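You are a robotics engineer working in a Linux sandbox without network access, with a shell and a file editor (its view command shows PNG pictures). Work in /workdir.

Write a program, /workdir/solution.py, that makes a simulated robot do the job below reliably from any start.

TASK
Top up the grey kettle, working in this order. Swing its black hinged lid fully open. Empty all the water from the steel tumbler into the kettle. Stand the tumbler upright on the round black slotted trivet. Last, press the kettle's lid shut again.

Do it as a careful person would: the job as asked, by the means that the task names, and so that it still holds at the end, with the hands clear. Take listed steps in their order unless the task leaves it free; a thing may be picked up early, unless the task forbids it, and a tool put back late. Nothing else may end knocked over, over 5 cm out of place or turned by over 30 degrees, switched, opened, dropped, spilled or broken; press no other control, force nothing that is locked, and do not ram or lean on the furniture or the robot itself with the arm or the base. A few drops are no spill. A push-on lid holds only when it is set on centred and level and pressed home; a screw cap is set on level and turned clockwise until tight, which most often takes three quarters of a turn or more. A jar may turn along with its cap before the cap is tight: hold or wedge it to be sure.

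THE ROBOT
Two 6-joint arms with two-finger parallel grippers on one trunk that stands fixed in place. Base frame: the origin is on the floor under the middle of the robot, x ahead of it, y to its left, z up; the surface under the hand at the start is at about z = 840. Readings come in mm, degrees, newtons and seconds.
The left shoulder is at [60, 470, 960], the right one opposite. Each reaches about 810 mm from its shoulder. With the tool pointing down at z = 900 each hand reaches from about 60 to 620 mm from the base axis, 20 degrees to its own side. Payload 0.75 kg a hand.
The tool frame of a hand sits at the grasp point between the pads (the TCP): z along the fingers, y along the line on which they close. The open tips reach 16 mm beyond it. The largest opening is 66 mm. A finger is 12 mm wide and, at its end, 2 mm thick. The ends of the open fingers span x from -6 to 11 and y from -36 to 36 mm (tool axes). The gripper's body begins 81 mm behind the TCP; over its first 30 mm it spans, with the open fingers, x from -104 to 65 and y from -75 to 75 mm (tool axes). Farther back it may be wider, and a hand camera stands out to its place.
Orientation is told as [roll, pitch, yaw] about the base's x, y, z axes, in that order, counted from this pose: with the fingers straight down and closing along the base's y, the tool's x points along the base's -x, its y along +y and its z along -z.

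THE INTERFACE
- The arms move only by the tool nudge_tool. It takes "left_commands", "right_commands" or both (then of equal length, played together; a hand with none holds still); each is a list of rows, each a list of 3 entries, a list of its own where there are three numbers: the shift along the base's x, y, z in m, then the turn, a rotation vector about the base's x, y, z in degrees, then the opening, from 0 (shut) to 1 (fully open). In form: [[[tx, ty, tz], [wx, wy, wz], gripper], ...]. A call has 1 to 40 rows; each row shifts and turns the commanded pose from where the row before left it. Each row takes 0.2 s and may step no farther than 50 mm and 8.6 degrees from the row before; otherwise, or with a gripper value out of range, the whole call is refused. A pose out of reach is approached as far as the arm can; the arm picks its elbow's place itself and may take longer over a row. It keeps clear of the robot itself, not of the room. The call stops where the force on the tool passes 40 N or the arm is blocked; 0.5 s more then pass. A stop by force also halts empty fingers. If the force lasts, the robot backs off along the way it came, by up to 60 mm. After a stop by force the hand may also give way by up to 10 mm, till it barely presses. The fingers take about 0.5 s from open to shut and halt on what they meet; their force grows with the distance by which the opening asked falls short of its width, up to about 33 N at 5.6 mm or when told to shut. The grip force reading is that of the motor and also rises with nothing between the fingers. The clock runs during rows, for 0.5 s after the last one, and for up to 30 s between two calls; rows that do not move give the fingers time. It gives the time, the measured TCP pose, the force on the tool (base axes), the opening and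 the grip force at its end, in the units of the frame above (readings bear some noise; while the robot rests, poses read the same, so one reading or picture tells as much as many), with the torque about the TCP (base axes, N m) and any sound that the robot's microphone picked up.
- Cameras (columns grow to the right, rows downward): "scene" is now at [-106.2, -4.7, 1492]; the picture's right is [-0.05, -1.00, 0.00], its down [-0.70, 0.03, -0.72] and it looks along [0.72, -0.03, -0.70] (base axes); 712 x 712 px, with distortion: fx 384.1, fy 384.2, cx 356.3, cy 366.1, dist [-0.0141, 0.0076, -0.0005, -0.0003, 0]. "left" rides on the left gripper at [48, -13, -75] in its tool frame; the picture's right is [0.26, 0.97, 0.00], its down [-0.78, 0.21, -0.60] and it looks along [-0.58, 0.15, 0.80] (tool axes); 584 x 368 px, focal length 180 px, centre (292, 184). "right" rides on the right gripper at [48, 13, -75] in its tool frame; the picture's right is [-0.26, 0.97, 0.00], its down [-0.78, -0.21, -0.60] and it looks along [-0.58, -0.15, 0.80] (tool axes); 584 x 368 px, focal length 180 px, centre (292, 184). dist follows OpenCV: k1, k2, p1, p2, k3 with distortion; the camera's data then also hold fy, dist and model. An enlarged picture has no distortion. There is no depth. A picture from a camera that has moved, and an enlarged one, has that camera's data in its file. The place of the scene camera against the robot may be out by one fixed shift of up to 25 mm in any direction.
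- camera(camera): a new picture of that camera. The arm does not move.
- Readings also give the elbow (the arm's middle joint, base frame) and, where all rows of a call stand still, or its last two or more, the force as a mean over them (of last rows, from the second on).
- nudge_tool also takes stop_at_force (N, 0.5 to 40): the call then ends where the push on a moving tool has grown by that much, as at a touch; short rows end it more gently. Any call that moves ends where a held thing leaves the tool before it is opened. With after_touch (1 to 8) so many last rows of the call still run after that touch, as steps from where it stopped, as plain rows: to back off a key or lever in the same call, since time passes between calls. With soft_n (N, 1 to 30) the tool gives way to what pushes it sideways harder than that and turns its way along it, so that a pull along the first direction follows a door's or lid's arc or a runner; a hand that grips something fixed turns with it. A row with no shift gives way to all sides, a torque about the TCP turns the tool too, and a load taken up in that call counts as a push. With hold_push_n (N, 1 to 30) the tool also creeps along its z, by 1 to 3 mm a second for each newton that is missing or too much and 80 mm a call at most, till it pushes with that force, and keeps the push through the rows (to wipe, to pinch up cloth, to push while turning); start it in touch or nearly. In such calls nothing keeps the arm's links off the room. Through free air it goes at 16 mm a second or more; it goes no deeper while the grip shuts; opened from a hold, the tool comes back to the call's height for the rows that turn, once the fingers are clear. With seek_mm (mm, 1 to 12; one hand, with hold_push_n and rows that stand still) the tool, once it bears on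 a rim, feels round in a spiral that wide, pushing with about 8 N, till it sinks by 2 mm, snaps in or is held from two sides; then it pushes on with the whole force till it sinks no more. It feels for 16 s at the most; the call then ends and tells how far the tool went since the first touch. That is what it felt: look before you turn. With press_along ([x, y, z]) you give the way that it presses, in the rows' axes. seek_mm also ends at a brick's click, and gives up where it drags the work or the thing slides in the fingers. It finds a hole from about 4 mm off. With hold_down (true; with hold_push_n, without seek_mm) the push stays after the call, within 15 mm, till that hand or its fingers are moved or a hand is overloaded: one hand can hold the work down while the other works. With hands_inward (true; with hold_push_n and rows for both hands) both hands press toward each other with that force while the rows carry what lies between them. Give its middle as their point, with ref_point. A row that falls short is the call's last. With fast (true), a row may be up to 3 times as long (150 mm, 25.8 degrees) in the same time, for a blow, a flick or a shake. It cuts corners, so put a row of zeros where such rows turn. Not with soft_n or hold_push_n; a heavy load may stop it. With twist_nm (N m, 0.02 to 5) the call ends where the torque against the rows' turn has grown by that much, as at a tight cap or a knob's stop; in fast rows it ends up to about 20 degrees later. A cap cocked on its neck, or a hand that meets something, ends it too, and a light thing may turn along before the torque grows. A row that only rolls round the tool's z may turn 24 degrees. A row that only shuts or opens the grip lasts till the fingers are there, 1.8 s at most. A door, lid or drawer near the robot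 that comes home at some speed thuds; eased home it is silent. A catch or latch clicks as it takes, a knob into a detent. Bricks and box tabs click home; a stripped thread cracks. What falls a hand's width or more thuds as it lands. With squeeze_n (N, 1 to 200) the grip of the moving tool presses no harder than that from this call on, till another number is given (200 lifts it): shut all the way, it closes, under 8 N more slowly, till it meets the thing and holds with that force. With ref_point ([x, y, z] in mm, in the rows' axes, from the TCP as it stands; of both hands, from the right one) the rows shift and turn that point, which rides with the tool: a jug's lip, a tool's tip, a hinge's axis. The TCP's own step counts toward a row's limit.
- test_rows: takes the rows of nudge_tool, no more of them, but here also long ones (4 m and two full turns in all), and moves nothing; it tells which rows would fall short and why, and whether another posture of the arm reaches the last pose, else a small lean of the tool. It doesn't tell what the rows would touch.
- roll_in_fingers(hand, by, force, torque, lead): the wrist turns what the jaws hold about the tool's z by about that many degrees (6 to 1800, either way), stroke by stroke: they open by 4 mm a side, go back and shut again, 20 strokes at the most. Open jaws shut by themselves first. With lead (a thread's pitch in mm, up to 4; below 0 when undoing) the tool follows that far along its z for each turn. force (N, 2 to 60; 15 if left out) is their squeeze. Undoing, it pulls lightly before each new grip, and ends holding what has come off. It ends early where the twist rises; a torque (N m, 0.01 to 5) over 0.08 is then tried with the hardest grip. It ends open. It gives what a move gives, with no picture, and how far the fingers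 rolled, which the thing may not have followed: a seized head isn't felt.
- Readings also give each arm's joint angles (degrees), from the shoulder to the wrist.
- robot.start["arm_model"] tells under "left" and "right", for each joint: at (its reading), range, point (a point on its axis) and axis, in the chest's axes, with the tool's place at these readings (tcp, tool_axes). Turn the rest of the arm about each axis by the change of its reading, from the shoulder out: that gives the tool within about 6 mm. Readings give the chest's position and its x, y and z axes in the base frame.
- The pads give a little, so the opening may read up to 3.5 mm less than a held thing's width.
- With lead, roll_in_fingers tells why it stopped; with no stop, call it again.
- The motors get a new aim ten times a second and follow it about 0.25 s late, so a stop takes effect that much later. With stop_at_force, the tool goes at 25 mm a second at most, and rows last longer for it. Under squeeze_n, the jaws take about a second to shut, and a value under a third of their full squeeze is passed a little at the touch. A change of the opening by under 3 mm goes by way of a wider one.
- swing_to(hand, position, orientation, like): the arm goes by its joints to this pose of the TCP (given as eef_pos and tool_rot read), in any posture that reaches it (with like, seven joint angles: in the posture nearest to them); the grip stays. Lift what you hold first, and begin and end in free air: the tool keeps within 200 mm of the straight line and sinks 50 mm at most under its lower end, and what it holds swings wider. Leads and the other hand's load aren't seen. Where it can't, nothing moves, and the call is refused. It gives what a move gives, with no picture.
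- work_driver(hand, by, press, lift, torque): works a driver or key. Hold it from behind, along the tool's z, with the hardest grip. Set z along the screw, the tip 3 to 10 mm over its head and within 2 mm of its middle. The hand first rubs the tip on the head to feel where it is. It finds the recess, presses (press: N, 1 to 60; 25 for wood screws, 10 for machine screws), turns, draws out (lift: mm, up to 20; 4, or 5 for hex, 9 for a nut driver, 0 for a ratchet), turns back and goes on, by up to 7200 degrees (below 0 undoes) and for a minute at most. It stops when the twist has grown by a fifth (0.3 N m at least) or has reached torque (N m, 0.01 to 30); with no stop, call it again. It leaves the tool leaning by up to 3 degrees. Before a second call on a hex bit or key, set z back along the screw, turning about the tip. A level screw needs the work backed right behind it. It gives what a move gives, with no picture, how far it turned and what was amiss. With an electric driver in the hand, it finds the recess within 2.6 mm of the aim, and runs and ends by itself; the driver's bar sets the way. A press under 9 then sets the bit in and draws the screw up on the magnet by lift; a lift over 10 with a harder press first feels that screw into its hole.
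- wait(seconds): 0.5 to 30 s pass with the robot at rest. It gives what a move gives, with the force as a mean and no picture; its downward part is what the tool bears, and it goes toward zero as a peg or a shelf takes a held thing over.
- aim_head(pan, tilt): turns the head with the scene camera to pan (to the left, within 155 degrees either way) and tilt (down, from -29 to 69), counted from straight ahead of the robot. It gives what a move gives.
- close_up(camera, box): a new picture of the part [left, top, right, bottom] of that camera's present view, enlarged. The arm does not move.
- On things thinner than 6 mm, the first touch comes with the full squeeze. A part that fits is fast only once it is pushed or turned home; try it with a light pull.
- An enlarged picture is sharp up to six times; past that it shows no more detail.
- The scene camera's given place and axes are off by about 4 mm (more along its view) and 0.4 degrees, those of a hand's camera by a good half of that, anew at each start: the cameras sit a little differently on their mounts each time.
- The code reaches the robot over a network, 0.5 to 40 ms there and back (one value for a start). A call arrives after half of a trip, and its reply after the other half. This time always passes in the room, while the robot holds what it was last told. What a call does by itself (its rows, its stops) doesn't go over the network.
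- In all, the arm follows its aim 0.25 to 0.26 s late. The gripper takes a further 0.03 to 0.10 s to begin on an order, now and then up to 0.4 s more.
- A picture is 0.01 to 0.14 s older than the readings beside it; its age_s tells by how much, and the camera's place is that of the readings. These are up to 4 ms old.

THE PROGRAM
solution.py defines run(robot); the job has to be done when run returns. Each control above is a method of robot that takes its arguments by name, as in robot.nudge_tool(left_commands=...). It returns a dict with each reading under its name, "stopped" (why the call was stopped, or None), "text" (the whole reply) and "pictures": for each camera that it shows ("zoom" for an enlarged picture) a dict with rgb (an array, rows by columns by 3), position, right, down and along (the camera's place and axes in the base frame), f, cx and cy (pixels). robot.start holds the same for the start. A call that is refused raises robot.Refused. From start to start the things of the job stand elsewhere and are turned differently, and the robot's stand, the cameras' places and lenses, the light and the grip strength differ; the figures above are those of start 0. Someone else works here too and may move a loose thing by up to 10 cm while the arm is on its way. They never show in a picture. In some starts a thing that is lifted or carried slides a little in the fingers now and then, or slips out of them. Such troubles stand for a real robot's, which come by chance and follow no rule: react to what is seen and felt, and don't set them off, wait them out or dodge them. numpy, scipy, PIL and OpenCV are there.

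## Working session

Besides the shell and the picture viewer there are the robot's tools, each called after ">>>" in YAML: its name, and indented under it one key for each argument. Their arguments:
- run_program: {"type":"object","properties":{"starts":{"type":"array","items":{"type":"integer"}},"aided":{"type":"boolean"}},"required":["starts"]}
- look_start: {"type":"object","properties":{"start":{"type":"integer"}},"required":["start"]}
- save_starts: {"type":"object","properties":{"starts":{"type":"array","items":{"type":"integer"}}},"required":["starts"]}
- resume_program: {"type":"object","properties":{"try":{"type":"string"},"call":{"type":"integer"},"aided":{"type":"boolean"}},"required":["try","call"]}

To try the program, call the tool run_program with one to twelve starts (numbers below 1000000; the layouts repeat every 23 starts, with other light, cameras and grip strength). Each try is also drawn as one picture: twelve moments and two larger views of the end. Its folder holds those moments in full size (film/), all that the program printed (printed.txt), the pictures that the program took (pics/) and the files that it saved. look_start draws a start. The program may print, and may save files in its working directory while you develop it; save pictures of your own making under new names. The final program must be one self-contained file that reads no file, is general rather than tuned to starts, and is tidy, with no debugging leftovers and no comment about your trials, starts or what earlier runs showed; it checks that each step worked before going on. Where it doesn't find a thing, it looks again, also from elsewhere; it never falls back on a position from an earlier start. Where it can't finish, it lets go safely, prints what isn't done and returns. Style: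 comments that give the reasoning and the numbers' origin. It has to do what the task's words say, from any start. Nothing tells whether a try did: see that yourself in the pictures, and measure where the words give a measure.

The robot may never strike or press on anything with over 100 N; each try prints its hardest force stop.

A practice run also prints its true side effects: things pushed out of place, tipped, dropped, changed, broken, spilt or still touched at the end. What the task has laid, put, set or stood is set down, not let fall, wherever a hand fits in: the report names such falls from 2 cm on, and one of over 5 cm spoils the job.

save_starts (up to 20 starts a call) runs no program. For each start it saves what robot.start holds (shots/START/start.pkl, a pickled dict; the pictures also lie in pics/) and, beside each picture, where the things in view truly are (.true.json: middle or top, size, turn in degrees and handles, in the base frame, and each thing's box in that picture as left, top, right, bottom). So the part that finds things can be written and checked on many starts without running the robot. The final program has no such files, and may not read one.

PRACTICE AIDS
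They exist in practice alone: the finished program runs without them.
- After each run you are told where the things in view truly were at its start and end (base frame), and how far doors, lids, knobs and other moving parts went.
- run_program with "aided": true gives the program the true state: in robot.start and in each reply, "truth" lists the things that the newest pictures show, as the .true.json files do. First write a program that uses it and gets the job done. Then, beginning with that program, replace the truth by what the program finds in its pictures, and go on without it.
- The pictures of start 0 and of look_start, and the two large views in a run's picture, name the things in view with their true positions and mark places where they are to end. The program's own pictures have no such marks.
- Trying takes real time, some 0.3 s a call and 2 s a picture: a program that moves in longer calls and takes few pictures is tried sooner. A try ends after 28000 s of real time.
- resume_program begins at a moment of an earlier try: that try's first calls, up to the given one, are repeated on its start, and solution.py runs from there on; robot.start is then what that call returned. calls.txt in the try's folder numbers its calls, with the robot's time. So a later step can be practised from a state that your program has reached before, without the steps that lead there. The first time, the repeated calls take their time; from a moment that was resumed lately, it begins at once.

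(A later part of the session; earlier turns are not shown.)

>>> run_program:
  starts: [46,47,48,49,50,51,52,53,55,56,57,77]
  aided: true

```text
start 46: the program ran to its end; ended at 303 s after 224 calls; force stops 0; side effects: none; picture: runs/026_start46/film.png
truly, at the start (base frame, mm): kettle lid middle [444.0, 23.0, 1039.0], turned to -0.0 degrees (shut 0.0, open 82.0); steel tumbler middle [264.0, 50.0, 888.0], turned -94.0 degrees; kettle middle [440.0, 51.0, 938.0], turned 99.0 degrees; trivet top [470.0, -235.0, 858.0], turned 88.0 degrees; trivet middle [470.0, -235.0, 849.0], turned 88.0 degrees; water bowl middle [620.0, 400.0, 872.0], turned -90.0 degrees
truly, at the end (base frame, mm): kettle lid middle [445.0, 25.0, 1039.0], turned to -0.0 degrees (shut 0.0, open 82.0); steel tumbler middle [471.0, -235.0, 906.0], turned -133.0 degrees; kettle middle [440.0, 52.0, 938.0], turned 101.0 degrees; trivet top [470.0, -235.0, 858.0], turned 87.0 degrees; trivet middle [470.0, -235.0, 849.0], turned 87.0 degrees; water bowl middle [620.0, 400.0, 872.0], turned -90.0 degrees; small steel bowl middle [580.0, 650.0, 858.0], turned -90.0 degrees
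truly, parts that move: kettle lid turns from 0 (shut) to 82 (open) degrees: -0 at the start, -0 to 82 on the way, -0 at the end; kettle switch turns from 0 (shut) to 14 (open) degrees: -0 at the start, -0 to -0 on the way, 0 at the end; top drawer slides from 0 (shut) to 465 (open) mm: 0 at the start, 0 to 0 on the way, 0 at the end; gas cock turns from 0 (shut) to 90 (open) degrees: -0 at the start, -0 to -0 on the way, -0 at the end; right burner knob turns from 0 (shut) to 170 (open) degrees: 0 at the start, 0 to 0 on the way, 0 at the end; second drawer slides from 0 (shut) to 465 (open) mm: 0 at the start, 0 to 0 on the way, 0 at the end
Done.

start 47: the program ran to its end; ended at 286 s after 209 calls; force stops 0; side effects: none; picture: runs/026_start47/film.png
truly, at the start (base frame, mm): kettle lid middle [499.0, 77.0, 1039.0], turned to -0.0 degrees (shut 0.0, open 82.0); steel tumbler middle [316.0, -201.0, 888.0], turned 87.0 degrees; kettle middle [524.0, 64.0, 938.0], turned -27.0 degrees; trivet top [473.0, -168.0, 858.0], turned 93.0 degrees; small steel bowl middle [580.0, 550.0, 858.0], turned -90.0 degrees
truly, at the end (base frame, mm): kettle lid middle [499.0, 77.0, 1039.0], turned to -0.0 degrees (shut 0.0, open 82.0); steel tumbler middle [475.0, -168.0, 906.0], turned 49.0 degrees; kettle middle [524.0, 64.0, 938.0], turned -28.0 degrees; trivet top [473.0, -168.0, 858.0], turned 93.0 degrees; small steel bowl middle [580.0, 550.0, 858.0], turned -90.0 degrees
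truly, parts that move: kettle lid turns from 0 (shut) to 82 (open) degrees: -0 at the start, -0 to 82 on the way, -0 at the end; kettle switch turns from 0 (shut) to 14 (open) degrees: -0 at the start, -0 to -0 on the way, 0 at the end; top drawer slides from 0 (shut) to 465 (open) mm: 0 at the start, 0 to 0 on the way, 0 at the end; right burner knob turns from 0 (shut) to 170 (open) degrees: 0 at the start, 0 to 0 on the way, 0 at the end; gas cock turns from 0 (shut) to 90 (open) degrees: -0 at the start, -0 to -0 on the way, -0 at the end; second drawer slides from 0 (shut) to 465 (open) mm: 0 at the start, 0 to 0 on the way, 0 at the end
Done.

start 48: the program ran to its end; ended at 287 s after 208 calls; force stops 0; side effects: none; picture: runs/026_start48/film.png
truly, at the start (base frame, mm): kettle lid middle [415.0, 61.0, 1039.0], turned to -0.0 degrees (shut 0.0, open 82.0); steel tumbler middle [385.0, -117.0, 888.0], turned 70.0 degrees; kettle middle [440.0, 73.0, 938.0], turned 27.0 degrees; trivet top [390.0, -306.0, 858.0], turned -73.0 degrees; trivet middle [390.0, -306.0, 849.0], turned -73.0 degrees; small steel bowl middle [580.0, 600.0, 858.0], turned -90.0 degrees; water bowl middle [620.0, 350.0, 872.0], turned -90.0 degrees
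truly, at the end (base frame, mm): kettle lid middle [415.0, 61.0, 1039.0], turned to -0.0 degrees (shut 0.0, open 82.0); steel tumbler middle [394.0, -307.0, 906.0], turned 108.0 degrees; kettle middle [440.0, 73.0, 938.0], turned 27.0 degrees; trivet top [390.0, -306.0, 858.0], turned -73.0 degrees; trivet middle [390.0, -306.0, 849.0], turned -73.0 degrees; small steel bowl middle [580.0, 600.0, 858.0], turned -90.0 degrees; water bowl middle [620.0, 350.0, 872.0], turned -90.0 degrees
truly, parts that move: kettle lid turns from 0 (shut) to 82 (open) degrees: -0 at the start, -0 to 82 on the way, -0 at the end; kettle switch turns from 0 (shut) to 14 (open) degrees: -0 at the start, -0 to -0 on the way, 0 at the end; top drawer slides from 0 (shut) to 465 (open) mm: 0 at the start, 0 to 0 on the way, 0 at the end; gas cock turns from 0 (shut) to 90 (open) degrees: -0 at the start, -0 to -0 on the way, -0 at the end; second drawer slides from 0 (shut) to 465 (open) mm: 0 at the start, 0 to 0 on the way, 0 at the end
Done.

start 49: the program ran to its end; ended at 303 s after 225 calls; force stops 0; side effects: none; picture: runs/026_start49/film.png
truly, at the start (base frame, mm): kettle lid middle [520.0, 40.0, 1039.0], turned to -0.0 degrees (shut 0.0, open 82.0); steel tumbler middle [339.0, -20.0, 888.0], turned 18.0 degrees; kettle middle [516.0, 68.0, 938.0], turned 100.0 degrees; trivet top [405.0, -269.0, 858.0], turned -95.0 degrees; trivet middle [405.0, -269.0, 849.0], turned -95.0 degrees
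truly, at the end (base frame, mm): kettle lid middle [520.0, 40.0, 1039.0], turned to -0.0 degrees (shut 0.0, open 82.0); steel tumbler middle [409.0, -269.0, 906.0], turned -46.0 degrees; kettle middle [515.0, 68.0, 938.0], turned 100.0 degrees; trivet top [405.0, -269.0, 858.0], turned -95.0 degrees; trivet middle [405.0, -269.0, 849.0], turned -95.0 degrees
truly, parts that move: kettle lid turns from 0 (shut) to 82 (open) degrees: -0 at the start, -0 to 81.8 on the way, -0 at the end; kettle switch turns from 0 (shut) to 14 (open) degrees: -0 at the start, -0 to -0 on the way, 0 at the end; top drawer slides from 0 (shut) to 465 (open) mm: 0 at the start, 0 to 0 on the way, 0 at the end; second drawer slides from 0 (shut) to 465 (open) mm: 0 at the start, 0 to 0 on the way, 0 at the end
Done.

start 50: the program ran to its end; ended at 287 s after 208 calls; force stops 0; side effects: none; picture: runs/026_start50/film.png
truly, at the start (base frame, mm): kettle lid middle [464.0, 52.0, 1039.0], turned to -0.0 degrees (shut 0.0, open 82.0); steel tumbler middle [348.0, -244.0, 888.0], turned -30.0 degrees; kettle middle [469.0, 80.0, 938.0], turned 82.0 degrees; trivet top [526.0, -178.0, 858.0], turned -176.0 degrees
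truly, at the end (base frame, mm): kettle lid middle [464.0, 53.0, 1039.0], turned to -0.0 degrees (shut 0.0, open 82.0); steel tumbler middle [530.0, -177.0, 906.0], turned 0.0 degrees; kettle middle [468.0, 81.0, 938.0], turned 82.0 degrees; trivet top [526.0, -178.0, 858.0], turned -176.0 degrees
truly, parts that move: kettle lid turns from 0 (shut) to 82 (open) degrees: -0 at the start, -0 to 82 on the way, -0 at the end; top drawer slides from 0 (shut) to 465 (open) mm: 0 at the start, 0 to 0 on the way, 0 at the end; kettle switch turns from 0 (shut) to 14 (open) degrees: -0 at the start, -0 to -0 on the way, 0 at the end; right burner knob turns from 0 (shut) to 170 (open) degrees: 0 at the start, 0 to 0 on the way, 0 at the end; left steelware cupboard door turns from 0 (shut) to 108 (open) degrees: 0 at the start, 0 to 0 on the way, 0 at the end
Done.

start 51: the program ran to its end; ended at 291 s after 211 calls; force stops 0; side effects: none; picture: runs/026_start51/film.png
truly, at the start (base frame, mm): kettle lid middle [513.0, 39.0, 1039.0], turned to -0.0 degrees (shut 0.0, open 82.0); steel tumbler middle [263.0, -25.0, 888.0], turned 87.0 degrees; kettle middle [533.0, 59.0, 938.0], turned 46.0 degrees; trivet top [415.0, -226.0, 858.0], turned 79.0 degrees; trivet middle [415.0, -226.0, 849.0], turned 79.0 degrees; water bowl middle [620.0, 400.0, 872.0], turned -90.0 degrees
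truly, at the end (base frame, mm): kettle lid middle [513.0, 38.0, 1039.0], turned to -0.0 degrees (shut 0.0, open 82.0); steel tumbler middle [416.0, -223.0, 906.0], turned 50.0 degrees; kettle middle [532.0, 58.0, 938.0], turned 46.0 degrees; trivet top [415.0, -226.0, 858.0], turned 79.0 degrees; trivet middle [415.0, -226.0, 849.0], turned 79.0 degrees; water bowl middle [620.0, 400.0, 872.0], turned -90.0 degrees; small steel bowl middle [580.0, 650.0, 858.0], turned -90.0 degrees
truly, parts that move: kettle lid turns from 0 (shut) to 82 (open) degrees: -0 at the start, -0 to 82 on the way, -0 at the end; top drawer slides from 0 (shut) to 465 (open) mm: 0 at the start, 0 to 0 on the way, 0 at the end; right burner knob turns from 0 (shut) to 170 (open) degrees: 0 at the start, 0 to 0 on the way, 0 at the end; gas cock turns from 0 (shut) to 90 (open) degrees: -0 at the start, -0 to -0 on the way, -0 at the end; kettle switch turns from 0 (shut) to 14 (open) degrees: -0 at the start, -0 to -0 on the way, 0 at the end; second drawer slides from 0 (shut) to 465 (open) mm: 0 at the start, 0 to 0 on the way, 0 at the end
Done.

start 52: the program ran to its end; ended at 339 s after 246 calls; force stops 0; side effects: none; picture: runs/026_start52/film.png
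truly, at the start (base frame, mm): kettle lid middle [469.0, 104.0, 1039.0], turned to -0.0 degrees (shut 0.0, open 82.0); steel tumbler middle [265.0, -1.0, 888.0], turned -171.0 degrees; kettle middle [485.0, 81.0, 938.0], turned -55.0 degrees; trivet top [361.0, -229.0, 858.0], turned 78.0 degrees; trivet middle [361.0, -229.0, 849.0], turned 78.0 degrees; water bowl middle [620.0, 400.0, 872.0], turned -90.0 degrees
truly, at the end (base frame, mm): kettle lid middle [470.0, 104.0, 1039.0], turned to -0.0 degrees (shut 0.0, open 82.0); steel tumbler middle [363.0, -227.0, 906.0], turned -117.0 degrees; kettle middle [485.0, 81.0, 938.0], turned -57.0 degrees; trivet top [361.0, -229.0, 858.0], turned 78.0 degrees; trivet middle [361.0, -229.0, 849.0], turned 78.0 degrees; water bowl middle [620.0, 400.0, 872.0], turned -90.0 degrees
truly, parts that move: kettle lid turns from 0 (shut) to 82 (open) degrees: -0 at the start, -0 to 82 on the way, -0 at the end; kettle switch turns from 0 (shut) to 14 (open) degrees: -0 at the start, -0 to -0 on the way, 0 at the end; top drawer slides from 0 (shut) to 465 (open) mm: 0 at the start, 0 to 0 on the way, 0 at the end; gas cock turns from 0 (shut) to 90 (open) degrees: -0 at the start, -0 to -0 on the way, -0 at the end; second drawer slides from 0 (shut) to 465 (open) mm: 0 at the start, 0 to 0 on the way, 0 at the end
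Done.

start 53: the program ran to its end; ended at 336 s after 245 calls; force stops 0; side effects: none; picture: runs/026_start53/film.png
truly, at the start (base frame, mm): kettle lid middle [549.0, 34.0, 1039.0], turned to -0.0 degrees (shut 0.0, open 82.0); steel tumbler middle [287.0, -97.0, 888.0], turned 61.0 degrees; kettle middle [556.0, 7.0, 938.0], turned -76.0 degrees; trivet top [362.0, -274.0, 858.0], turned -179.0 degrees; trivet middle [362.0, -274.0, 849.0], turned -179.0 degrees; small steel bowl middle [580.0, 600.0, 858.0], turned -90.0 degrees; water bowl middle [620.0, 350.0, 872.0], turned -90.0 degrees
truly, at the end (base frame, mm): kettle lid middle [551.0, 31.0, 1039.0], turned to -0.0 degrees (shut 0.0, open 82.0); steel tumbler middle [362.0, -272.0, 906.0], turned 1.0 degrees; kettle middle [556.0, 3.0, 938.0], turned -79.0 degrees; trivet top [362.0, -274.0, 858.0], turned -179.0 degrees; trivet middle [362.0, -274.0, 849.0], turned -179.0 degrees; small steel bowl middle [580.0, 600.0, 858.0], turned -90.0 degrees; water bowl middle [620.0, 350.0, 872.0], turned -90.0 degrees
truly, parts that move: kettle lid turns from 0 (shut) to 82 (open) degrees: -0 at the start, -0 to 82 on the way, -0 at the end; kettle switch turns from 0 (shut) to 14 (open) degrees: -0 at the start, -0 to -0 on the way, 0 at the end; top drawer slides from 0 (shut) to 465 (open) mm: 0 at the start, 0 to 0 on the way, 0 at the end; gas cock turns from 0 (shut) to 90 (open) degrees: -0 at the start, -0 to -0 on the way, -0 at the end; right burner knob turns from 0 (shut) to 170 (open) degrees: 0 at the start, 0 to 0 on the way, 0 at the end; second drawer slides from 0 (shut) to 465 (open) mm: 0 at the start, 0 to 0 on the way, 0 at the end
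Done.

start 55: the program ran to its end; ended at 298 s after 210 calls; force stops 0; side effects: none; picture: runs/026_start55/film.png
truly, at the start (base frame, mm): kettle lid middle [498.0, 149.0, 1039.0], turned to -0.0 degrees (shut 0.0, open 82.0); steel tumbler middle [280.0, -105.0, 888.0], turned 25.0 degrees; kettle middle [500.0, 177.0, 938.0], turned 86.0 degrees; trivet top [452.0, -181.0, 858.0], turned -92.0 degrees; water bowl middle [620.0, 450.0, 872.0], turned -90.0 degrees; trivet middle [452.0, -181.0, 849.0], turned -92.0 degrees
truly, at the end (base frame, mm): kettle lid middle [498.0, 149.0, 1039.0], turned to -0.0 degrees (shut 0.0, open 82.0); steel tumbler middle [453.0, -184.0, 906.0], turned 36.0 degrees; kettle middle [500.0, 177.0, 938.0], turned 87.0 degrees; trivet top [452.0, -181.0, 858.0], turned -92.0 degrees; water bowl middle [620.0, 450.0, 872.0], turned -90.0 degrees; trivet middle [452.0, -181.0, 849.0], turned -92.0 degrees
truly, parts that move: kettle lid turns from 0 (shut) to 82 (open) degrees: -0 at the start, -0 to 82 on the way, -0 at the end; kettle switch turns from 0 (shut) to 14 (open) degrees: -0 at the start, -0 to -0 on the way, 0 at the end; top drawer slides from 0 (shut) to 465 (open) mm: 0 at the start, 0 to 0 on the way, 0 at the end; gas cock turns from 0 (shut) to 90 (open) degrees: -0 at the start, -0 to -0 on the way, -0 at the end
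Done.

start 56: the program ran to its end; ended at 340 s after 242 calls; force stops 0; side effects: none; picture: runs/026_start56/film.png
truly, at the start (base frame, mm): kettle lid middle [557.0, 99.0, 1039.0], turned to -0.0 degrees (shut 0.0, open 82.0); steel tumbler middle [295.0, -199.0, 888.0], turned 152.0 degrees; kettle middle [583.0, 110.0, 938.0], turned 25.0 degrees; trivet top [457.0, -210.0, 858.0], turned 86.0 degrees; trivet middle [457.0, -210.0, 849.0], turned 86.0 degrees; water bowl middle [620.0, 400.0, 872.0], turned -90.0 degrees; small steel bowl middle [580.0, 650.0, 858.0], turned -90.0 degrees
truly, at the end (base frame, mm): kettle lid middle [556.0, 96.0, 1039.0], turned to -0.0 degrees (shut 0.0, open 82.0); steel tumbler middle [454.0, -207.0, 906.0], turned 131.0 degrees; kettle middle [582.0, 108.0, 938.0], turned 27.0 degrees; trivet top [457.0, -210.0, 858.0], turned 86.0 degrees; trivet middle [457.0, -210.0, 849.0], turned 86.0 degrees; water bowl middle [620.0, 400.0, 872.0], turned -90.0 degrees; small steel bowl middle [580.0, 650.0, 858.0], turned -90.0 degrees
truly, parts that move: kettle lid turns from 0 (shut) to 82 (open) degrees: -0 at the start, -0 to 82 on the way, -0 at the end; top drawer slides from 0 (shut) to 465 (open) mm: 0 at the start, 0 to 0 on the way, 0 at the end; gas cock turns from 0 (shut) to 90 (open) degrees: -0 at the start, -0 to -0 on the way, -0 at the end; kettle switch turns from 0 (shut) to 14 (open) degrees: -0 at the start, -0 to -0 on the way, 0 at the end; left steelware cupboard door turns from 0 (shut) to 108 (open) degrees: 0 at the start, 0 to 0 on the way, 0 at the end; second drawer slides from 0 (shut) to 465 (open) mm: 0 at the start, 0 to 0 on the way, 0 at the end
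Done.

start 57: the program ran to its end; ended at 303 s after 220 calls; force stops 0; side effects: none; picture: runs/026_start57/film.png
truly, at the start (base frame, mm): kettle lid middle [524.0, 223.0, 1039.0], turned to -0.0 degrees (shut 0.0, open 82.0); steel tumbler middle [268.0, 110.0, 888.0], turned 104.0 degrees; kettle middle [551.0, 215.0, 938.0], turned -15.0 degrees; trivet top [460.0, -130.0, 858.0], turned -90.0 degrees; water bowl middle [620.0, 450.0, 872.0], turned -90.0 degrees
truly, at the end (base frame, mm): kettle lid middle [524.0, 223.0, 1039.0], turned to -0.0 degrees (shut 0.0, open 82.0); steel tumbler middle [464.0, -134.0, 906.0], turned 144.0 degrees; kettle middle [551.0, 215.0, 938.0], turned -15.0 degrees; trivet top [460.0, -130.0, 858.0], turned -90.0 degrees; water bowl middle [620.0, 450.0, 872.0], turned -90.0 degrees
truly, parts that move: kettle lid turns from 0 (shut) to 82 (open) degrees: -0 at the start, -0 to 82 on the way, -0 at the end; kettle switch turns from 0 (shut) to 14 (open) degrees: -0 at the start, -0 to -0 on the way, 0 at the end; top drawer slides from 0 (shut) to 465 (open) mm: 0 at the start, 0 to 0 on the way, 0 at the end; gas cock turns from 0 (shut) to 90 (open) degrees: -0 at the start, -0 to -0 on the way, -0 at the end; second drawer slides from 0 (shut) to 465 (open) mm: 0 at the start, 0 to 0 on the way, 0 at the end
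Done.

start 77: the program ran to its end; ended at 351 s after 275 calls; force stops 0; side effects: none; picture: runs/026_start77/film.png
truly, at the start (base frame, mm): kettle lid middle [595.0, 121.0, 1039.0], turned to -0.0 degrees (shut 0.0, open 82.0); steel tumbler middle [345.0, 17.0, 888.0], turned 46.0 degrees; kettle middle [571.0, 136.0, 938.0], turned 149.0 degrees; trivet top [420.0, -226.0, 858.0], turned -179.0 degrees; trivet middle [420.0, -226.0, 849.0], turned -179.0 degrees
truly, at the end (base frame, mm): kettle lid middle [595.0, 121.0, 1039.0], turned to -0.0 degrees (shut 0.0, open 82.0); steel tumbler middle [419.0, -223.0, 906.0], turned 58.0 degrees; kettle middle [571.0, 136.0, 938.0], turned 149.0 degrees; trivet top [420.0, -226.0, 858.0], turned -179.0 degrees; trivet middle [420.0, -226.0, 849.0], turned -179.0 degrees
truly, parts that move: kettle lid turns from 0 (shut) to 82 (open) degrees: -0 at the start, -0 to 82 on the way, -0 at the end; kettle switch turns from 0 (shut) to 14 (open) degrees: -0 at the start, -0 to -0 on the way, 0 at the end; top drawer slides from 0 (shut) to 465 (open) mm: 0 at the start, 0 to 0 on the way, 0 at the end; right burner knob turns from 0 (shut) to 170 (open) degrees: 0 at the start, 0 to 0 on the way, 0 at the end; second drawer slides from 0 (shut) to 465 (open) mm: 0 at the start, 0 to 0 on the way, 0 at the end
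Done.
```

```bash
cd /workdir; ls; ls runs | tail -15; wc -l src/*.py; grep BAD runs/026*/log.txt | head -20
```

```text
__pycache__
dev
pics
runs
shots
solution.py
src
start0
025_start44
025_start45
025_start54
026_start46
026_start47
026_start48
026_start49
026_start50
026_start51
026_start52
026_start53
026_start55
026_start56
026_start57
026_start77
  150 src/10_geometry.py
  258 src/20_arm.py
  152 src/30_calibration.py
  248 src/40_shapes.py
  383 src/50_plans.py
  223 src/60_eyes.py
  452 src/80_job.py
 1866 total
runs/026_start57/log.txt:    settle left calls 8 e 83 left [0.1 0.8 5.2] 0.7 z [6.7 5.5 5.3 5.2 5.1 5.3 5.3 5.2 5.2] BAD
```

```bash
cd /workdir; cat src/10_geometry.py src/20_arm.py src/30_calibration.py
```

```text
import copy
import functools
import itertools

import cv2
import numpy as np
from scipy.optimize import least_squares
from scipy.spatial.transform import Rotation

# Lengths are in mm and angles in degrees, in the robot's base frame unless said otherwise.
COUNTER = 840.0
UP = np.array([0.0, 0.0, 1.0])
SIDES = ("left", "right")


class Trouble(Exception):
    """A step that cannot be finished."""


class Setback(Trouble):
    """A step that went wrong, but may be tried again after a new look."""


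# ------------------------------------------------------------------ geometry

def sin(angle):
    return np.sin(np.radians(angle))


def cos(angle):
    return np.cos(np.radians(angle))


def atan2(y, x):
    return np.degrees(np.arctan2(y, x))


def acos(value):
    return np.degrees(np.arccos(np.clip(value, -1, 1)))


def wrap(angle):
    return (angle + 180) % 360 - 180


def norm(vectors):
    return np.linalg.norm(vectors, axis=-1)


def vec(x, y, z):
    return np.stack(np.broadcast_arrays(x, y, z), -1).astype(float)


def rot_y(angle):
    c, s = cos(angle), sin(angle)
    return np.stack([vec(c, 0, s), vec(0 * c, 1, 0), vec(-s, 0, c)], -2)


def rot_z(angle):
    c, s = cos(angle), sin(angle)
    return np.stack([vec(c, -s, 0), vec(s, c, 0), vec(0 * c, 0, 1)], -2)


def rot(vector):
    return Rotation.from_rotvec(vector, degrees=True).as_matrix()


def rotvec(matrix):
    return Rotation.from_matrix(matrix).as_rotvec(degrees=True)


def inv(matrix):
    return np.swapaxes(matrix, -1, -2)


def apply(matrix, vectors):
    return (matrix @ np.asarray(vectors, float)[..., None])[..., 0]


def placed(points, origins, axes):
    """Points of a body at each of these poses."""
    return origins[..., None, :] + points @ inv(axes)


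def arc(radius, z, count, start=0, end=360):
    """Points on a circle about the z axis."""
    angle = np.linspace(start, end, count, axis=-1)
    return vec(radius * cos(angle), radius * sin(angle), z)


def finer(table, parts):
    """A table of waypoints with each step cut into so many parts."""
    table = np.asarray(table, float)
    share = (np.arange(parts) / parts).reshape((-1,) + (1,) * table.ndim)
    steps = np.swapaxes(table[:-1] + share * (table[1:] - table[:-1]), 0, 1)
    return np.concatenate([steps.reshape((-1,) + table.shape[1:]), table[-1:]])


def choices(*options):
    """All combinations of the options, one flat array for each."""
    return [grid.ravel().astype(float) for grid in np.meshgrid(*options, indexing="ij")]


class View:
    """A picture with its camera. Pixel (0, 0) is the top left corner of the first pixel."""

    def __init__(self, rgb, position, axes, focal, centre):
        self.rgb, self.position, self.axes = rgb, position, axes
        self.focal, self.centre = focal, centre

    @classmethod
    def of(cls, picture):
        axes = np.array([picture["right"], picture["down"], picture["along"]], float).T
        return cls(np.asarray(picture["rgb"]), np.array(picture["position"], float), axes,
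                   picture["f"], np.array([picture["cx"], picture["cy"]], float))

    def moved(self, error):
        """The same picture from a camera shifted by error[:3] and turned by error[3:]."""
        return View(self.rgb, self.position + error[:3], rot(error[3:]) @ self.axes,
                    self.focal, self.centre)

    def depth(self, points):
        return (points - self.position) @ self.axes[:, 2]

    def pixel(self, points):
        local = (points - self.position) @ self.axes
        return self.centre + self.focal * local[..., :2] / np.maximum(local[..., 2:], 1.0)

    def on_level(self, pixels, z):
        """Where the rays through these pixels meet the level plane at height z."""
        flat = (pixels - self.centre) / self.focal
        ray = vec(flat[..., 0], flat[..., 1], 1) @ self.axes.T
        return self.position + ray * ((z - self.position[2]) / ray[..., 2])[..., None]

    def shows(self, points, margin=1):
        size = np.array(self.rgb.shape[1::-1])
        pixels = self.pixel(points)
        return (self.depth(points) > 10) & ((pixels > margin) & (pixels < size - margin)).all(-1)

    def sample(self, image, points):
        """The values of an image of this view at a 2-d array of points."""
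        pixels = (self.pixel(points) - 0.5).astype(np.float32)
        return cv2.remap(image, pixels[..., 0], pixels[..., 1], cv2.INTER_LINEAR,
                         borderMode=cv2.BORDER_REPLICATE)

    def brightness(self, blur):
        """Log brightness, so that a step means the same contrast in any light."""
        grey = self.rgb.astype(np.float32).mean(2)
        return np.log(cv2.GaussianBlur(grey, (0, 0), blur) + 12)


# ------------------------------------------------------------------ the arms

# Link sizes and joint ranges as robot.start["arm_model"] gives them. The joints are waist,
# shoulder, elbow, forearm roll, wrist pitch and hand roll; at zero all links point up.
UPPER_ARM = np.array([59.6, 0.0, 300.0])
FOREARM, HAND = 300.0, 199.7
FOOT = np.array([0.0, 0.0, -127.0])         # the arm's mounting plate, from the shoulder
# The ranges keep 5 degrees off the stops. The elbow stays bent by 35 degrees, because on a
# straighter arm the joints' friction alone reads as a force near the 40 N that ends a move.
JOINT_LOW = np.array([-170.0, -99, 35, -165, -100, -168])
JOINT_HIGH = np.array([170.0, 65, 170, 165, 121, 168])
OPENING = 66.0
TOOL_DOWN = np.diag([-1.0, 1, -1])          # the tool's axes where its orientation reads zero


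def arm_links(q):
    """Elbow, wrist, TCP (all from the shoulder) and tool axes at these joint angles."""
    waist = rot_z(q[..., 0])
    elbow = apply(waist @ rot_y(q[..., 1]), UPPER_ARM)
    forearm = waist @ rot_y(q[..., 1] + q[..., 2])
    wrist = elbow + FOREARM * forearm[..., 2]
    tool = forearm @ rot_z(q[..., 3]) @ rot_y(q[..., 4]) @ rot_z(q[..., 5])
    return elbow, wrist, wrist + HAND * tool[..., 2], tool


def arm_joints(tcp, tool, roll):
    """The elbow-up joint angles for a pose, with the forearm rolled least from `roll`.

    At a straight wrist the forearm's roll is undetermined. Within about 2 degrees of that it
    is left as it was, which costs less than a degree of the tool's direction.
    """
    wrist = tcp - HAND * tool[..., 2]
    upper, reach = norm(UPPER_ARM), norm(wrist)
    kink = atan2(UPPER_ARM[0], UPPER_ARM[2])
    waist = atan2(wrist[..., 1], wrist[..., 0])
    shoulder = (atan2(norm(wrist[..., :2]), wrist[..., 2]) - kink
                - acos((reach ** 2 + upper ** 2 - FOREARM ** 2) / (2 * reach * upper)))
    elbow = acos((reach ** 2 - upper ** 2 - FOREARM ** 2) / (2 * upper * FOREARM)) + kink
    m = inv(rot_z(waist) @ rot_y(shoulder + elbow)) @ tool
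    bend = (1 - m[..., 2, 2] ** 2) ** 2
    change = wrap(2 * (atan2(m[..., 1, 2], m[..., 0, 2]) - roll)) / 2
    roll = roll + change * bend / (bend + sin(2) ** 4)
    m = rot_z(-roll) @ m
    pitch = atan2(m[..., 0, 2], m[..., 2, 2])
    m = rot_y(-pitch) @ m
    return np.stack([waist, shoulder, elbow, roll, pitch, atan2(m[..., 1, 0], m[..., 0, 0])], -1)


def in_range(q):
    return ((q > JOINT_LOW) & (q < JOINT_HIGH)).all(-1)


class Arm:
    """One arm: where its hand truly is, and moves that make up for friction and sag.

    The readings are off by a fixed error in each joint's zero, a lean of the mounting plate
    and the seat of the hand camera. These are unknown at first and are set by Calibration.
    """

    def __init__(self, robot, side):
        self.robot, self.side = robot, side
        self.sign = 1 if side == "right" else -1
        self.mirror = np.array([self.sign, 1, 1, self.sign, 1, self.sign])
        self.shoulder = np.array([60.0, -470.0 * self.sign, 960.0])
        self.zeros, self.lean, self.base = np.zeros(6), np.eye(3), self.shoulder
        self.seat = np.zeros(6)
        self.grip = 1.0
        self.hold, self.load = None, 0.0    # how the tumbler sits in the fingers, and its kg
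        self.way = np.zeros(6)              # the way that each joint last moved
        self.take(robot.start)
        self.home = self.aim = self.q
        self.command = self.q + self.lead(self.q, self.way)
        self.bias = np.zeros(6)             # what the commands need beyond their lead

    def set_errors(self, errors):
        self.zeros, self.seat = errors[:6], errors[11:]
        self.lean = rot([errors[6], errors[7], 0])
        self.base = self.shoulder + FOOT - self.lean @ FOOT + errors[8:11]

    def take(self, reply):
        """Note the readings of a reply."""
        self.q = np.delete(np.array(reply[self.side + "_joint angles"], float), 2) * self.mirror
        turn = Rotation.from_euler("xyz", reply[self.side + "_tool_rot"], degrees=True)
        self.reading = (self.q, np.array(reply[self.side + "_eef_pos"], float),
                        turn.as_matrix() @ TOOL_DOWN)
        self.opening = reply[self.side + "_opening"]
        self.force = np.array(reply[self.side + "_force"], float)
        self.reply = reply

    def grips_tumbler(self):
        """Shut on the tumbler, the fingers read 50 to 64 mm, by how high they hold it."""
        return 44 < self.opening < 65

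    def like_left(self, posture):
        """This arm's mirror image of a posture of the left arm."""
        return posture * np.where([1, 0, 0, 1, 0, 1], -self.sign, 1)

    # -- true poses

    def links(self, q):
        """True elbow, wrist, TCP and tool axes at these joint readings."""
        *points, tool = arm_links(q + self.zeros)
        return [self.base + apply(self.lean, point) for point in points] + [self.lean @ tool]

    def pose(self, reading=None):
        """The true TCP and tool axes. The pose reading is finer than the joint readings."""
        q, tcp, tool = reading or self.reading
        _, _, told_tcp, told_tool = arm_links(q)
        _, _, true_tcp, true_tool = self.links(q)
        turn = true_tool @ told_tool.T
        return true_tcp + turn @ (tcp - self.shoulder - told_tcp), turn @ tool

    def true_view(self, view, reading):
        """A picture of the hand camera with the camera where it truly was."""
        _, told_tcp, told_tool = reading
        tcp, tool = self.pose(reading)
        position = tcp + tool @ (told_tool.T @ (view.position - told_tcp) + self.seat[:3])
        axes = tool @ rot(self.seat[3:]) @ told_tool.T @ view.axes
        return View(view.rgb, position, axes, view.focal, view.centre)

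    def axes(self, point, pitch, slant=0.0, roll=0.0):
        """Tool axes that point from the shoulder toward the point, pitched down, slanted to
        the left and rolled. With no slant the forearm needn't roll, so the wrist can pass
        through its straight, singular posture."""
        local = apply(self.lean.T, point - self.base)
        heading = atan2(local[..., 1], local[..., 0]) + slant
        return self.lean @ rot_z(heading) @ rot_y(pitch + 90.0) @ rot_z(roll)

    def joints(self, tcp, tool, near=None):
        """Joint readings for a true pose, with the forearm rolled little or as in near."""
        roll = 0.0 if near is None else near[..., 3] + self.zeros[3]
        return arm_joints(apply(self.lean.T, tcp - self.base), self.lean.T @ tool, roll) - self.zeros

    def joint_path(self, tcps, tools, near=None):
        """Joint readings along poses (first axis), each wrist posture near the one before."""
        path = []
        for tcp, tool in zip(tcps, tools):
            near = self.joints(tcp, tool, near)
            path.append(near)

    # -- moving

    def lead(self, q, way):
        """How far the command must be ahead of each joint to move it that way.

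        Stepping the joints to and fro shows it. Friction leaves the shoulder and the elbow a
        play that grows with the torque that they bear, to 2.3 degrees or 20 mm at full stretch.
        The play is taken a little small, so that a joint that turns back does not overshoot.
        """
        elbow, wrist, tcp, _ = [norm(point[:2]) / 1000 for point in arm_links(q)]
        # Torques in N m, from the kg that the links' ends bear.
        at_elbow = 9.81 * (1.25 * (wrist - elbow) + 0.4 * (tcp - wrist) + self.load * (tcp - elbow))
        at_shoulder = max(at_elbow + 9.81 * (2.1 + self.load) * elbow * np.sign(q[1] + 11.2), 1)
        forward = np.array([0.07, 0.3 - 0.085 * at_shoulder, 0.1 - 0.05 * at_elbow, 0.05, -0.05, 0.05])
        backward = -np.array([0.07, 0.45 + 0.265 * at_shoulder, 0.2 + 0.1 * at_elbow, 0.05, 0.2, 0.05])
        return (forward + backward) / 2 + way * (forward - backward) / 2

    def learn(self):
        """Take the error at rest in free air for a fault of the lead, and aim anew from here.

        The limits are the largest such faults. They keep a blocked hand from pushing ever harder.
        """
        limit = np.array([0.5, 0.8, 0.8, 2, 2, 2])
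        self.bias = np.clip(self.command - self.q - self.lead(self.q, self.way), -limit, limit)
        self.aim = self.q

    def finish(self, reply):
        """Note how a move ended, and raise a Setback if it did not get there."""
        self.take(reply)
        stray = norm(arm_links(self.q)[2] - arm_links(self.aim)[2])
        if reply["stopped"] or stray > 40 or abs(self.q - self.aim).max() > 40:
            self.aim, self.command, self.bias = self.q, self.q + self.lead(self.q, 0), np.zeros(6)
            raise Setback(f"the {self.side} arm did not get there ({reply['stopped']})")

    def swing(self, path):
        """Go straight in the joints through these postures. Rows are no good for changing the
        posture, since they can stall at a straight wrist. Short legs keep swing_to on the line."""
        for goal in path:
            legs = int(np.ceil(abs((goal - self.q) / [45, 45, 45, 90, 70, 180]).max() - 0.01))
            for q in np.linspace(self.q, goal, legs + 1)[1:]:
                self.way = np.where(abs(q - self.q) > 0.5, np.sign(q - self.q), self.way)
                command = q + self.lead(q, self.way)
                _, _, tcp, tool = arm_links(command)
                turn = Rotation.from_matrix(tool @ TOOL_DOWN).as_euler("xyz", degrees=True)
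                try:
                    reply = self.robot.swing_to(
                        hand=self.side, position=(self.shoulder + tcp).tolist(),
                        orientation=turn.tolist(), like=np.insert(command * self.mirror, 2, 0).tolist())
                except self.robot.Refused:
                    # swing_to wants more room than there is right beside a thing.
                    self.follow([q], (20, 6))
                    continue
                self.aim, self.command, self.bias = q, command, np.zeros(6)
                self.finish(reply)

    def send(self, steps, rest=1, relaxed=False, **options):
        """One call from the last aim through these joint readings."""
        commands, last = [self.command], self.aim
        for q in steps:
            moves = abs(q - last) > 0.1     # less than that is the readings' rounding
            self.way = np.where(moves, np.sign(q - last), self.way) * (not relaxed)
            last = np.where(moves, q, last)
            commands.append(q + self.lead(q, self.way) + self.bias)
        self.aim, self.command = steps[-1], commands[-1]
        _, _, tcps, tools = arm_links(np.array(commands))
        rows = []
        for shift, turn in zip(np.diff(tcps, axis=0), rotvec(tools[1:] @ inv(tools[:-1]))):
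            parts = int(max(norm(shift) / 48, norm(turn) / 8.4)) + 1
            rows += [[(shift / parts / 1000).tolist(), (turn / parts).tolist(), self.grip]] * parts
        rows += [[[0, 0, 0], [0, 0, 0], self.grip]] * rest
        self.finish(self.robot.nudge_tool(**{self.side + "_commands": rows}, **options))

    def follow(self, path, pace, touching=False):
        """Go along a joint path at pace = (mm, degrees) a row, easing in and out."""
        if not touching:
            self.learn()
        path = np.vstack([self.aim, path])
        _, _, tcps, tools = arm_links(path)
        length = np.maximum(norm(np.diff(tcps, axis=0)) / pace[0],
                            norm(rotvec(tools[1:] @ inv(tools[:-1]))) / pace[1])
        length = np.maximum(length, abs(np.diff(path, axis=0)).max(1) / 10)
        along = np.r_[0, np.cumsum(length + 1e-6)]
        # A call has 40 rows at most and ends at rest, so each part is eased by itself.
        ends = np.linspace(0, along[-1], int(along[-1] / 34) + 2)
        for start, end in zip(ends, ends[1:]):
            count = int(np.ceil(end - start + min(2, end - start)))
            speed = np.minimum(np.minimum(np.arange(count), np.arange(count)[::-1]) + 1, 3)
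            marks = start + (end - start) * np.cumsum(speed) / speed.sum()
            self.send(np.array([np.interp(marks, along, q) for q in path.T]).T)

    def move(self, poses, pace, touching=False):
        """Go through true poses = (TCPs, tool axes)."""
        self.follow(self.joint_path(*poses, near=self.q), pace, touching)

    def settle(self, tcp, tool, within=1.7, tries=8):
        """Work off what is left of the error at a true pose."""
        for _ in range(tries):
            now_tcp, now_tool = self.pose()
            # A degree counts as 1.5 mm. The damping keeps a straight wrist from rolling.
            error = np.r_[tcp - now_tcp, 1.5 * rotvec(tool @ now_tool.T)]
            if norm(error[:3]) < within and norm(error[3:]) < 1.2 * within:
                break
            _, _, tcps, tools = self.links(self.q + np.vstack([np.zeros(6), np.eye(6)]))
            jacobian = np.vstack([(tcps[1:] - tcps[0]).T, 1.5 * rotvec(tools[1:] @ tools[0].T).T])
            step = np.linalg.solve(jacobian.T @ jacobian + 0.05 * np.eye(6), jacobian.T @ error)
            self.learn()
            self.send([self.q + 0.8 * step], rest=2)

    def set_grip(self, opening, **options):
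        """Work the fingers. The arm waits midway in its play, where it does not creep."""
        self.grip = float(np.clip(opening / OPENING, 0, 1))
        self.send([self.aim], rest=6, relaxed=True, **options)

    def relax(self):
        """Stop pushing: aim at where the arm is, midway within the play of its friction."""
        self.send([self.q], relaxed=True)

# ------------------------------------------------------------------ calibration

CELL = 2.0                                  # about the size of the counter's finest speckles
GRID = vec(*np.meshgrid(np.arange(140, 860, CELL), np.arange(-700, 700, CELL), indexing="ij"),
           COUNTER)
# What the open fingers hide in the left hand's picture; the right one is its mirror image.
FINGER_OUTLINES = [[[0, 118], [242, 120], [240, 160], [150, 320], [100, 368], [0, 368]],
                   [[338, 152], [365, 150], [540, 218], [584, 258], [584, 368], [383, 368]]]


def speckles(brightness, valid):
    """The counter's pattern at sizes from 2 to 10 mm, free of light and shade."""
    weight = valid.astype(np.float32)

    def smooth(cells):
        return (cv2.GaussianBlur(brightness * weight, (0, 0), cells)
                / (cv2.GaussianBlur(weight, (0, 0), cells) + 1e-6))

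    return np.clip(smooth(1) - smooth(5), -0.15, 0.15) * weight


def peak_offset(before, peak, after):
    """Where the parabola through three neighbouring values has its top."""
    return 0.5 * (before - after) / min(before - 2 * peak + after, -1e-9)


class Calibration:
    """Finds the errors of both arms and all three cameras from the speckled counter.

    The scene camera's pictures make a map of the bare counter. Patches of it are found again
    in the hand cameras' pictures, taken in various postures, and one least-squares fit then
    brings all the sightings into agreement, which leaves errors of about a millimetre.
    """

    # The size to be expected of each error, from the robot's description: the scene camera's
    # place and axes; for each arm its joint zeros, lean and place, and the camera's seat.
    SPREAD = np.r_[[10] * 3, [0.5] * 3,
                   np.tile(np.r_[1.5, 0.6, 0.6, 4, 2, 3, 0.4, 0.4, [4] * 3, [2] * 3, [0.25] * 3], 2)]

    def __init__(self, arms):
        self.arms = arms
        self.errors = np.zeros(len(self.SPREAD))
        self.sightings = []

    def make_map(self, views, hulls):
        """Map the counter from scene pictures, leaving out the things with these hulls."""
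        self.scene = views[0]
        seen = [view.shows(GRID) for view in views]
        count = np.sum(seen, 0)
        brightness = (sum(view.sample(view.brightness(0.8), GRID) * shown
                          for view, shown in zip(views, seen)) / np.maximum(count, 1))
        brightness = brightness.astype(np.float32)
        # The counter is dark, with weak edges. Anything else lies off its plane.
        smooth = cv2.GaussianBlur(brightness, (0, 0), 1.5)
        usual = np.median(brightness[(count > 0) & (abs(GRID[..., 0] - 420) < 180)])
        other = (smooth > usual + 0.75) | (np.hypot(*np.gradient(smooth)) > 0.1) | (count == 0)
        other = cv2.morphologyEx(other.astype(np.uint8), cv2.MORPH_CLOSE, np.ones((9, 9), np.uint8))
        _, labels, stats, _ = cv2.connectedComponentsWithStats(other)
        other = ((labels > 0) & (stats[labels, cv2.CC_STAT_AREA] > 60)).astype(np.uint8)
        for hull in hulls:
            shadow = self.scene.on_level(self.scene.moved(self.errors[:6]).pixel(hull), COUNTER)
            cells = ((shadow - GRID[0, 0])[:, 1::-1] / CELL).astype(np.int32)
            cv2.fillConvexPoly(other, cv2.convexHull(cells), 1)
        bare = 1 - cv2.dilate(other, np.ones((5, 5), np.uint8))
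        # The cupboards below the counter's front edge show as strips nearer than x = 260.
        _, labels, stats, middles = cv2.connectedComponentsWithStats(bare)
        keep = (stats[:, cv2.CC_STAT_AREA] > 1500) & (GRID[0, 0, 0] + CELL * middles[:, 1] > 260)
        self.bare = keep[labels] & (labels > 0)
        self.map = speckles(brightness, self.bare)

    def bare_places(self, radius):
        """True places, 40 mm apart, that have bare counter all round them."""
        room = cv2.distanceTransform(self.bare.astype(np.uint8), cv2.DIST_L2, 3) * CELL
        pixels = self.scene.pixel(GRID[::20, ::20][room[::20, ::20] > radius])
        return self.scene.moved(self.errors[:6]).on_level(pixels, COUNTER)

    def patches(self, view, free, half, search):
        """Map points and the pixels at which the view shows them, by patch correlation."""
        ray = GRID - view.position
        footprint = view.depth(GRID) * norm(ray) / abs(ray[..., 2]) / view.focal
        valid = view.shows(GRID) & (view.sample(free, GRID) > 0.99) & (footprint < 9)
        pattern = speckles(view.sample(view.brightness(0.4), GRID), valid)
        usable = cv2.erode((valid & self.bare).astype(np.uint8),
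                           np.ones((2 * half - 6,) * 2, np.uint8))
        reach = half + search
        points, pixels = [], []
        for i, j in np.argwhere(usable[reach:-reach:9, reach:-reach:9]) * 9 + reach:
            score = cv2.matchTemplate(self.map[i - reach:i + reach + 1, j - reach:j + reach + 1],
                                      pattern[i - half:i + half + 1, j - half:j + half + 1],
                                      cv2.TM_CCOEFF_NORMED)
            a, b = np.unravel_index(score.argmax(), score.shape)
            if score[a, b] > 0.5 and 0 < a < 2 * search and 0 < b < 2 * search:
                shift = [a + peak_offset(*score[a - 1:a + 2, b]) - search,
                         b + peak_offset(*score[a, b - 1:b + 2]) - search, 0]
                points.append(GRID[i, j] + CELL * np.array(shift))
                pixels.append(view.pixel(GRID[i, j]))
        return np.array(points), np.array(pixels)

    def sight(self, arm):
        """Take a picture with the open hand and keep its matches. Gives whether it served."""
        told = View.of(arm.robot.camera(camera=arm.side)["pictures"][arm.side])
        free = np.ones(told.rgb.shape[:2], np.float32)
        cv2.fillPoly(free, [np.array(outline) for outline in FINGER_OUTLINES], 0)
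        free = free if arm.side == "left" else free[:, ::-1].copy()
        view, error = arm.true_view(told, arm.reading), np.zeros(6)
        # First a wide search (6 degrees at 500 mm), then narrow ones from the pose so found.
        for half, search, tolerance in ((16, 30, 3.0), (12, 5, 1.2), (12, 3, 0.8)):
            points, pixels = self.patches(view.moved(error), free, half, search)
            if len(points) < 15:
                return False

            def misfit(e):
                return np.r_[(view.moved(e).pixel(points) - pixels).ravel(), e[:3] / 30, e[3:] / 10]

            for scale in (1.5 * tolerance, 0.5 * tolerance):
                error = least_squares(misfit, error, loss="cauchy", f_scale=scale).x
        good = np.flatnonzero(norm(view.moved(error).pixel(points) - pixels) < 0.8)
        if len(good) < max(25, 0.6 * len(points)):
            return False
        good = good[np.linspace(0, len(good) - 1, min(len(good), 30)).astype(int)]
        self.sightings.append((arm, arm.reading, told, self.scene.pixel(points[good]), pixels[good]))
        return True

    def use(self, errors):
        self.errors = errors
        for arm, part in zip(self.arms, np.split(errors[6:], 2)):
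            arm.set_errors(part)

    def misfits(self, errors):
        """For each sighting, how many pixels its matches are off with these errors."""
        self.use(errors)
        scene = self.scene.moved(errors[:6])
        return [(arm.true_view(told, reading).pixel(scene.on_level(mapped, COUNTER)) - pixels).ravel()
                for arm, reading, told, mapped, pixels in self.sightings]

    def solve(self):
        """Fit all errors to the sightings, dropping those that have matched a wrong place."""
        def weighed(errors):
            # Matches are good to 0.3 pixels. Worse ones count by their size, not its square.
            off = np.concatenate(self.misfits(errors)) / 0.3
            return np.r_[off / (1 + off ** 2 / 4) ** 0.25, errors / self.SPREAD]

        while self.sightings:
            fit = least_squares(weighed, self.errors, x_scale=self.SPREAD, ftol=1e-5)
            off = [np.median(abs(part)) for part in self.misfits(fit.x)]
            if max(off) < 1.2:
                return
            del self.sightings[np.argmax(off)]

    def count(self, arm):
        return sum(sighting[0] is arm for sighting in self.sightings)
```

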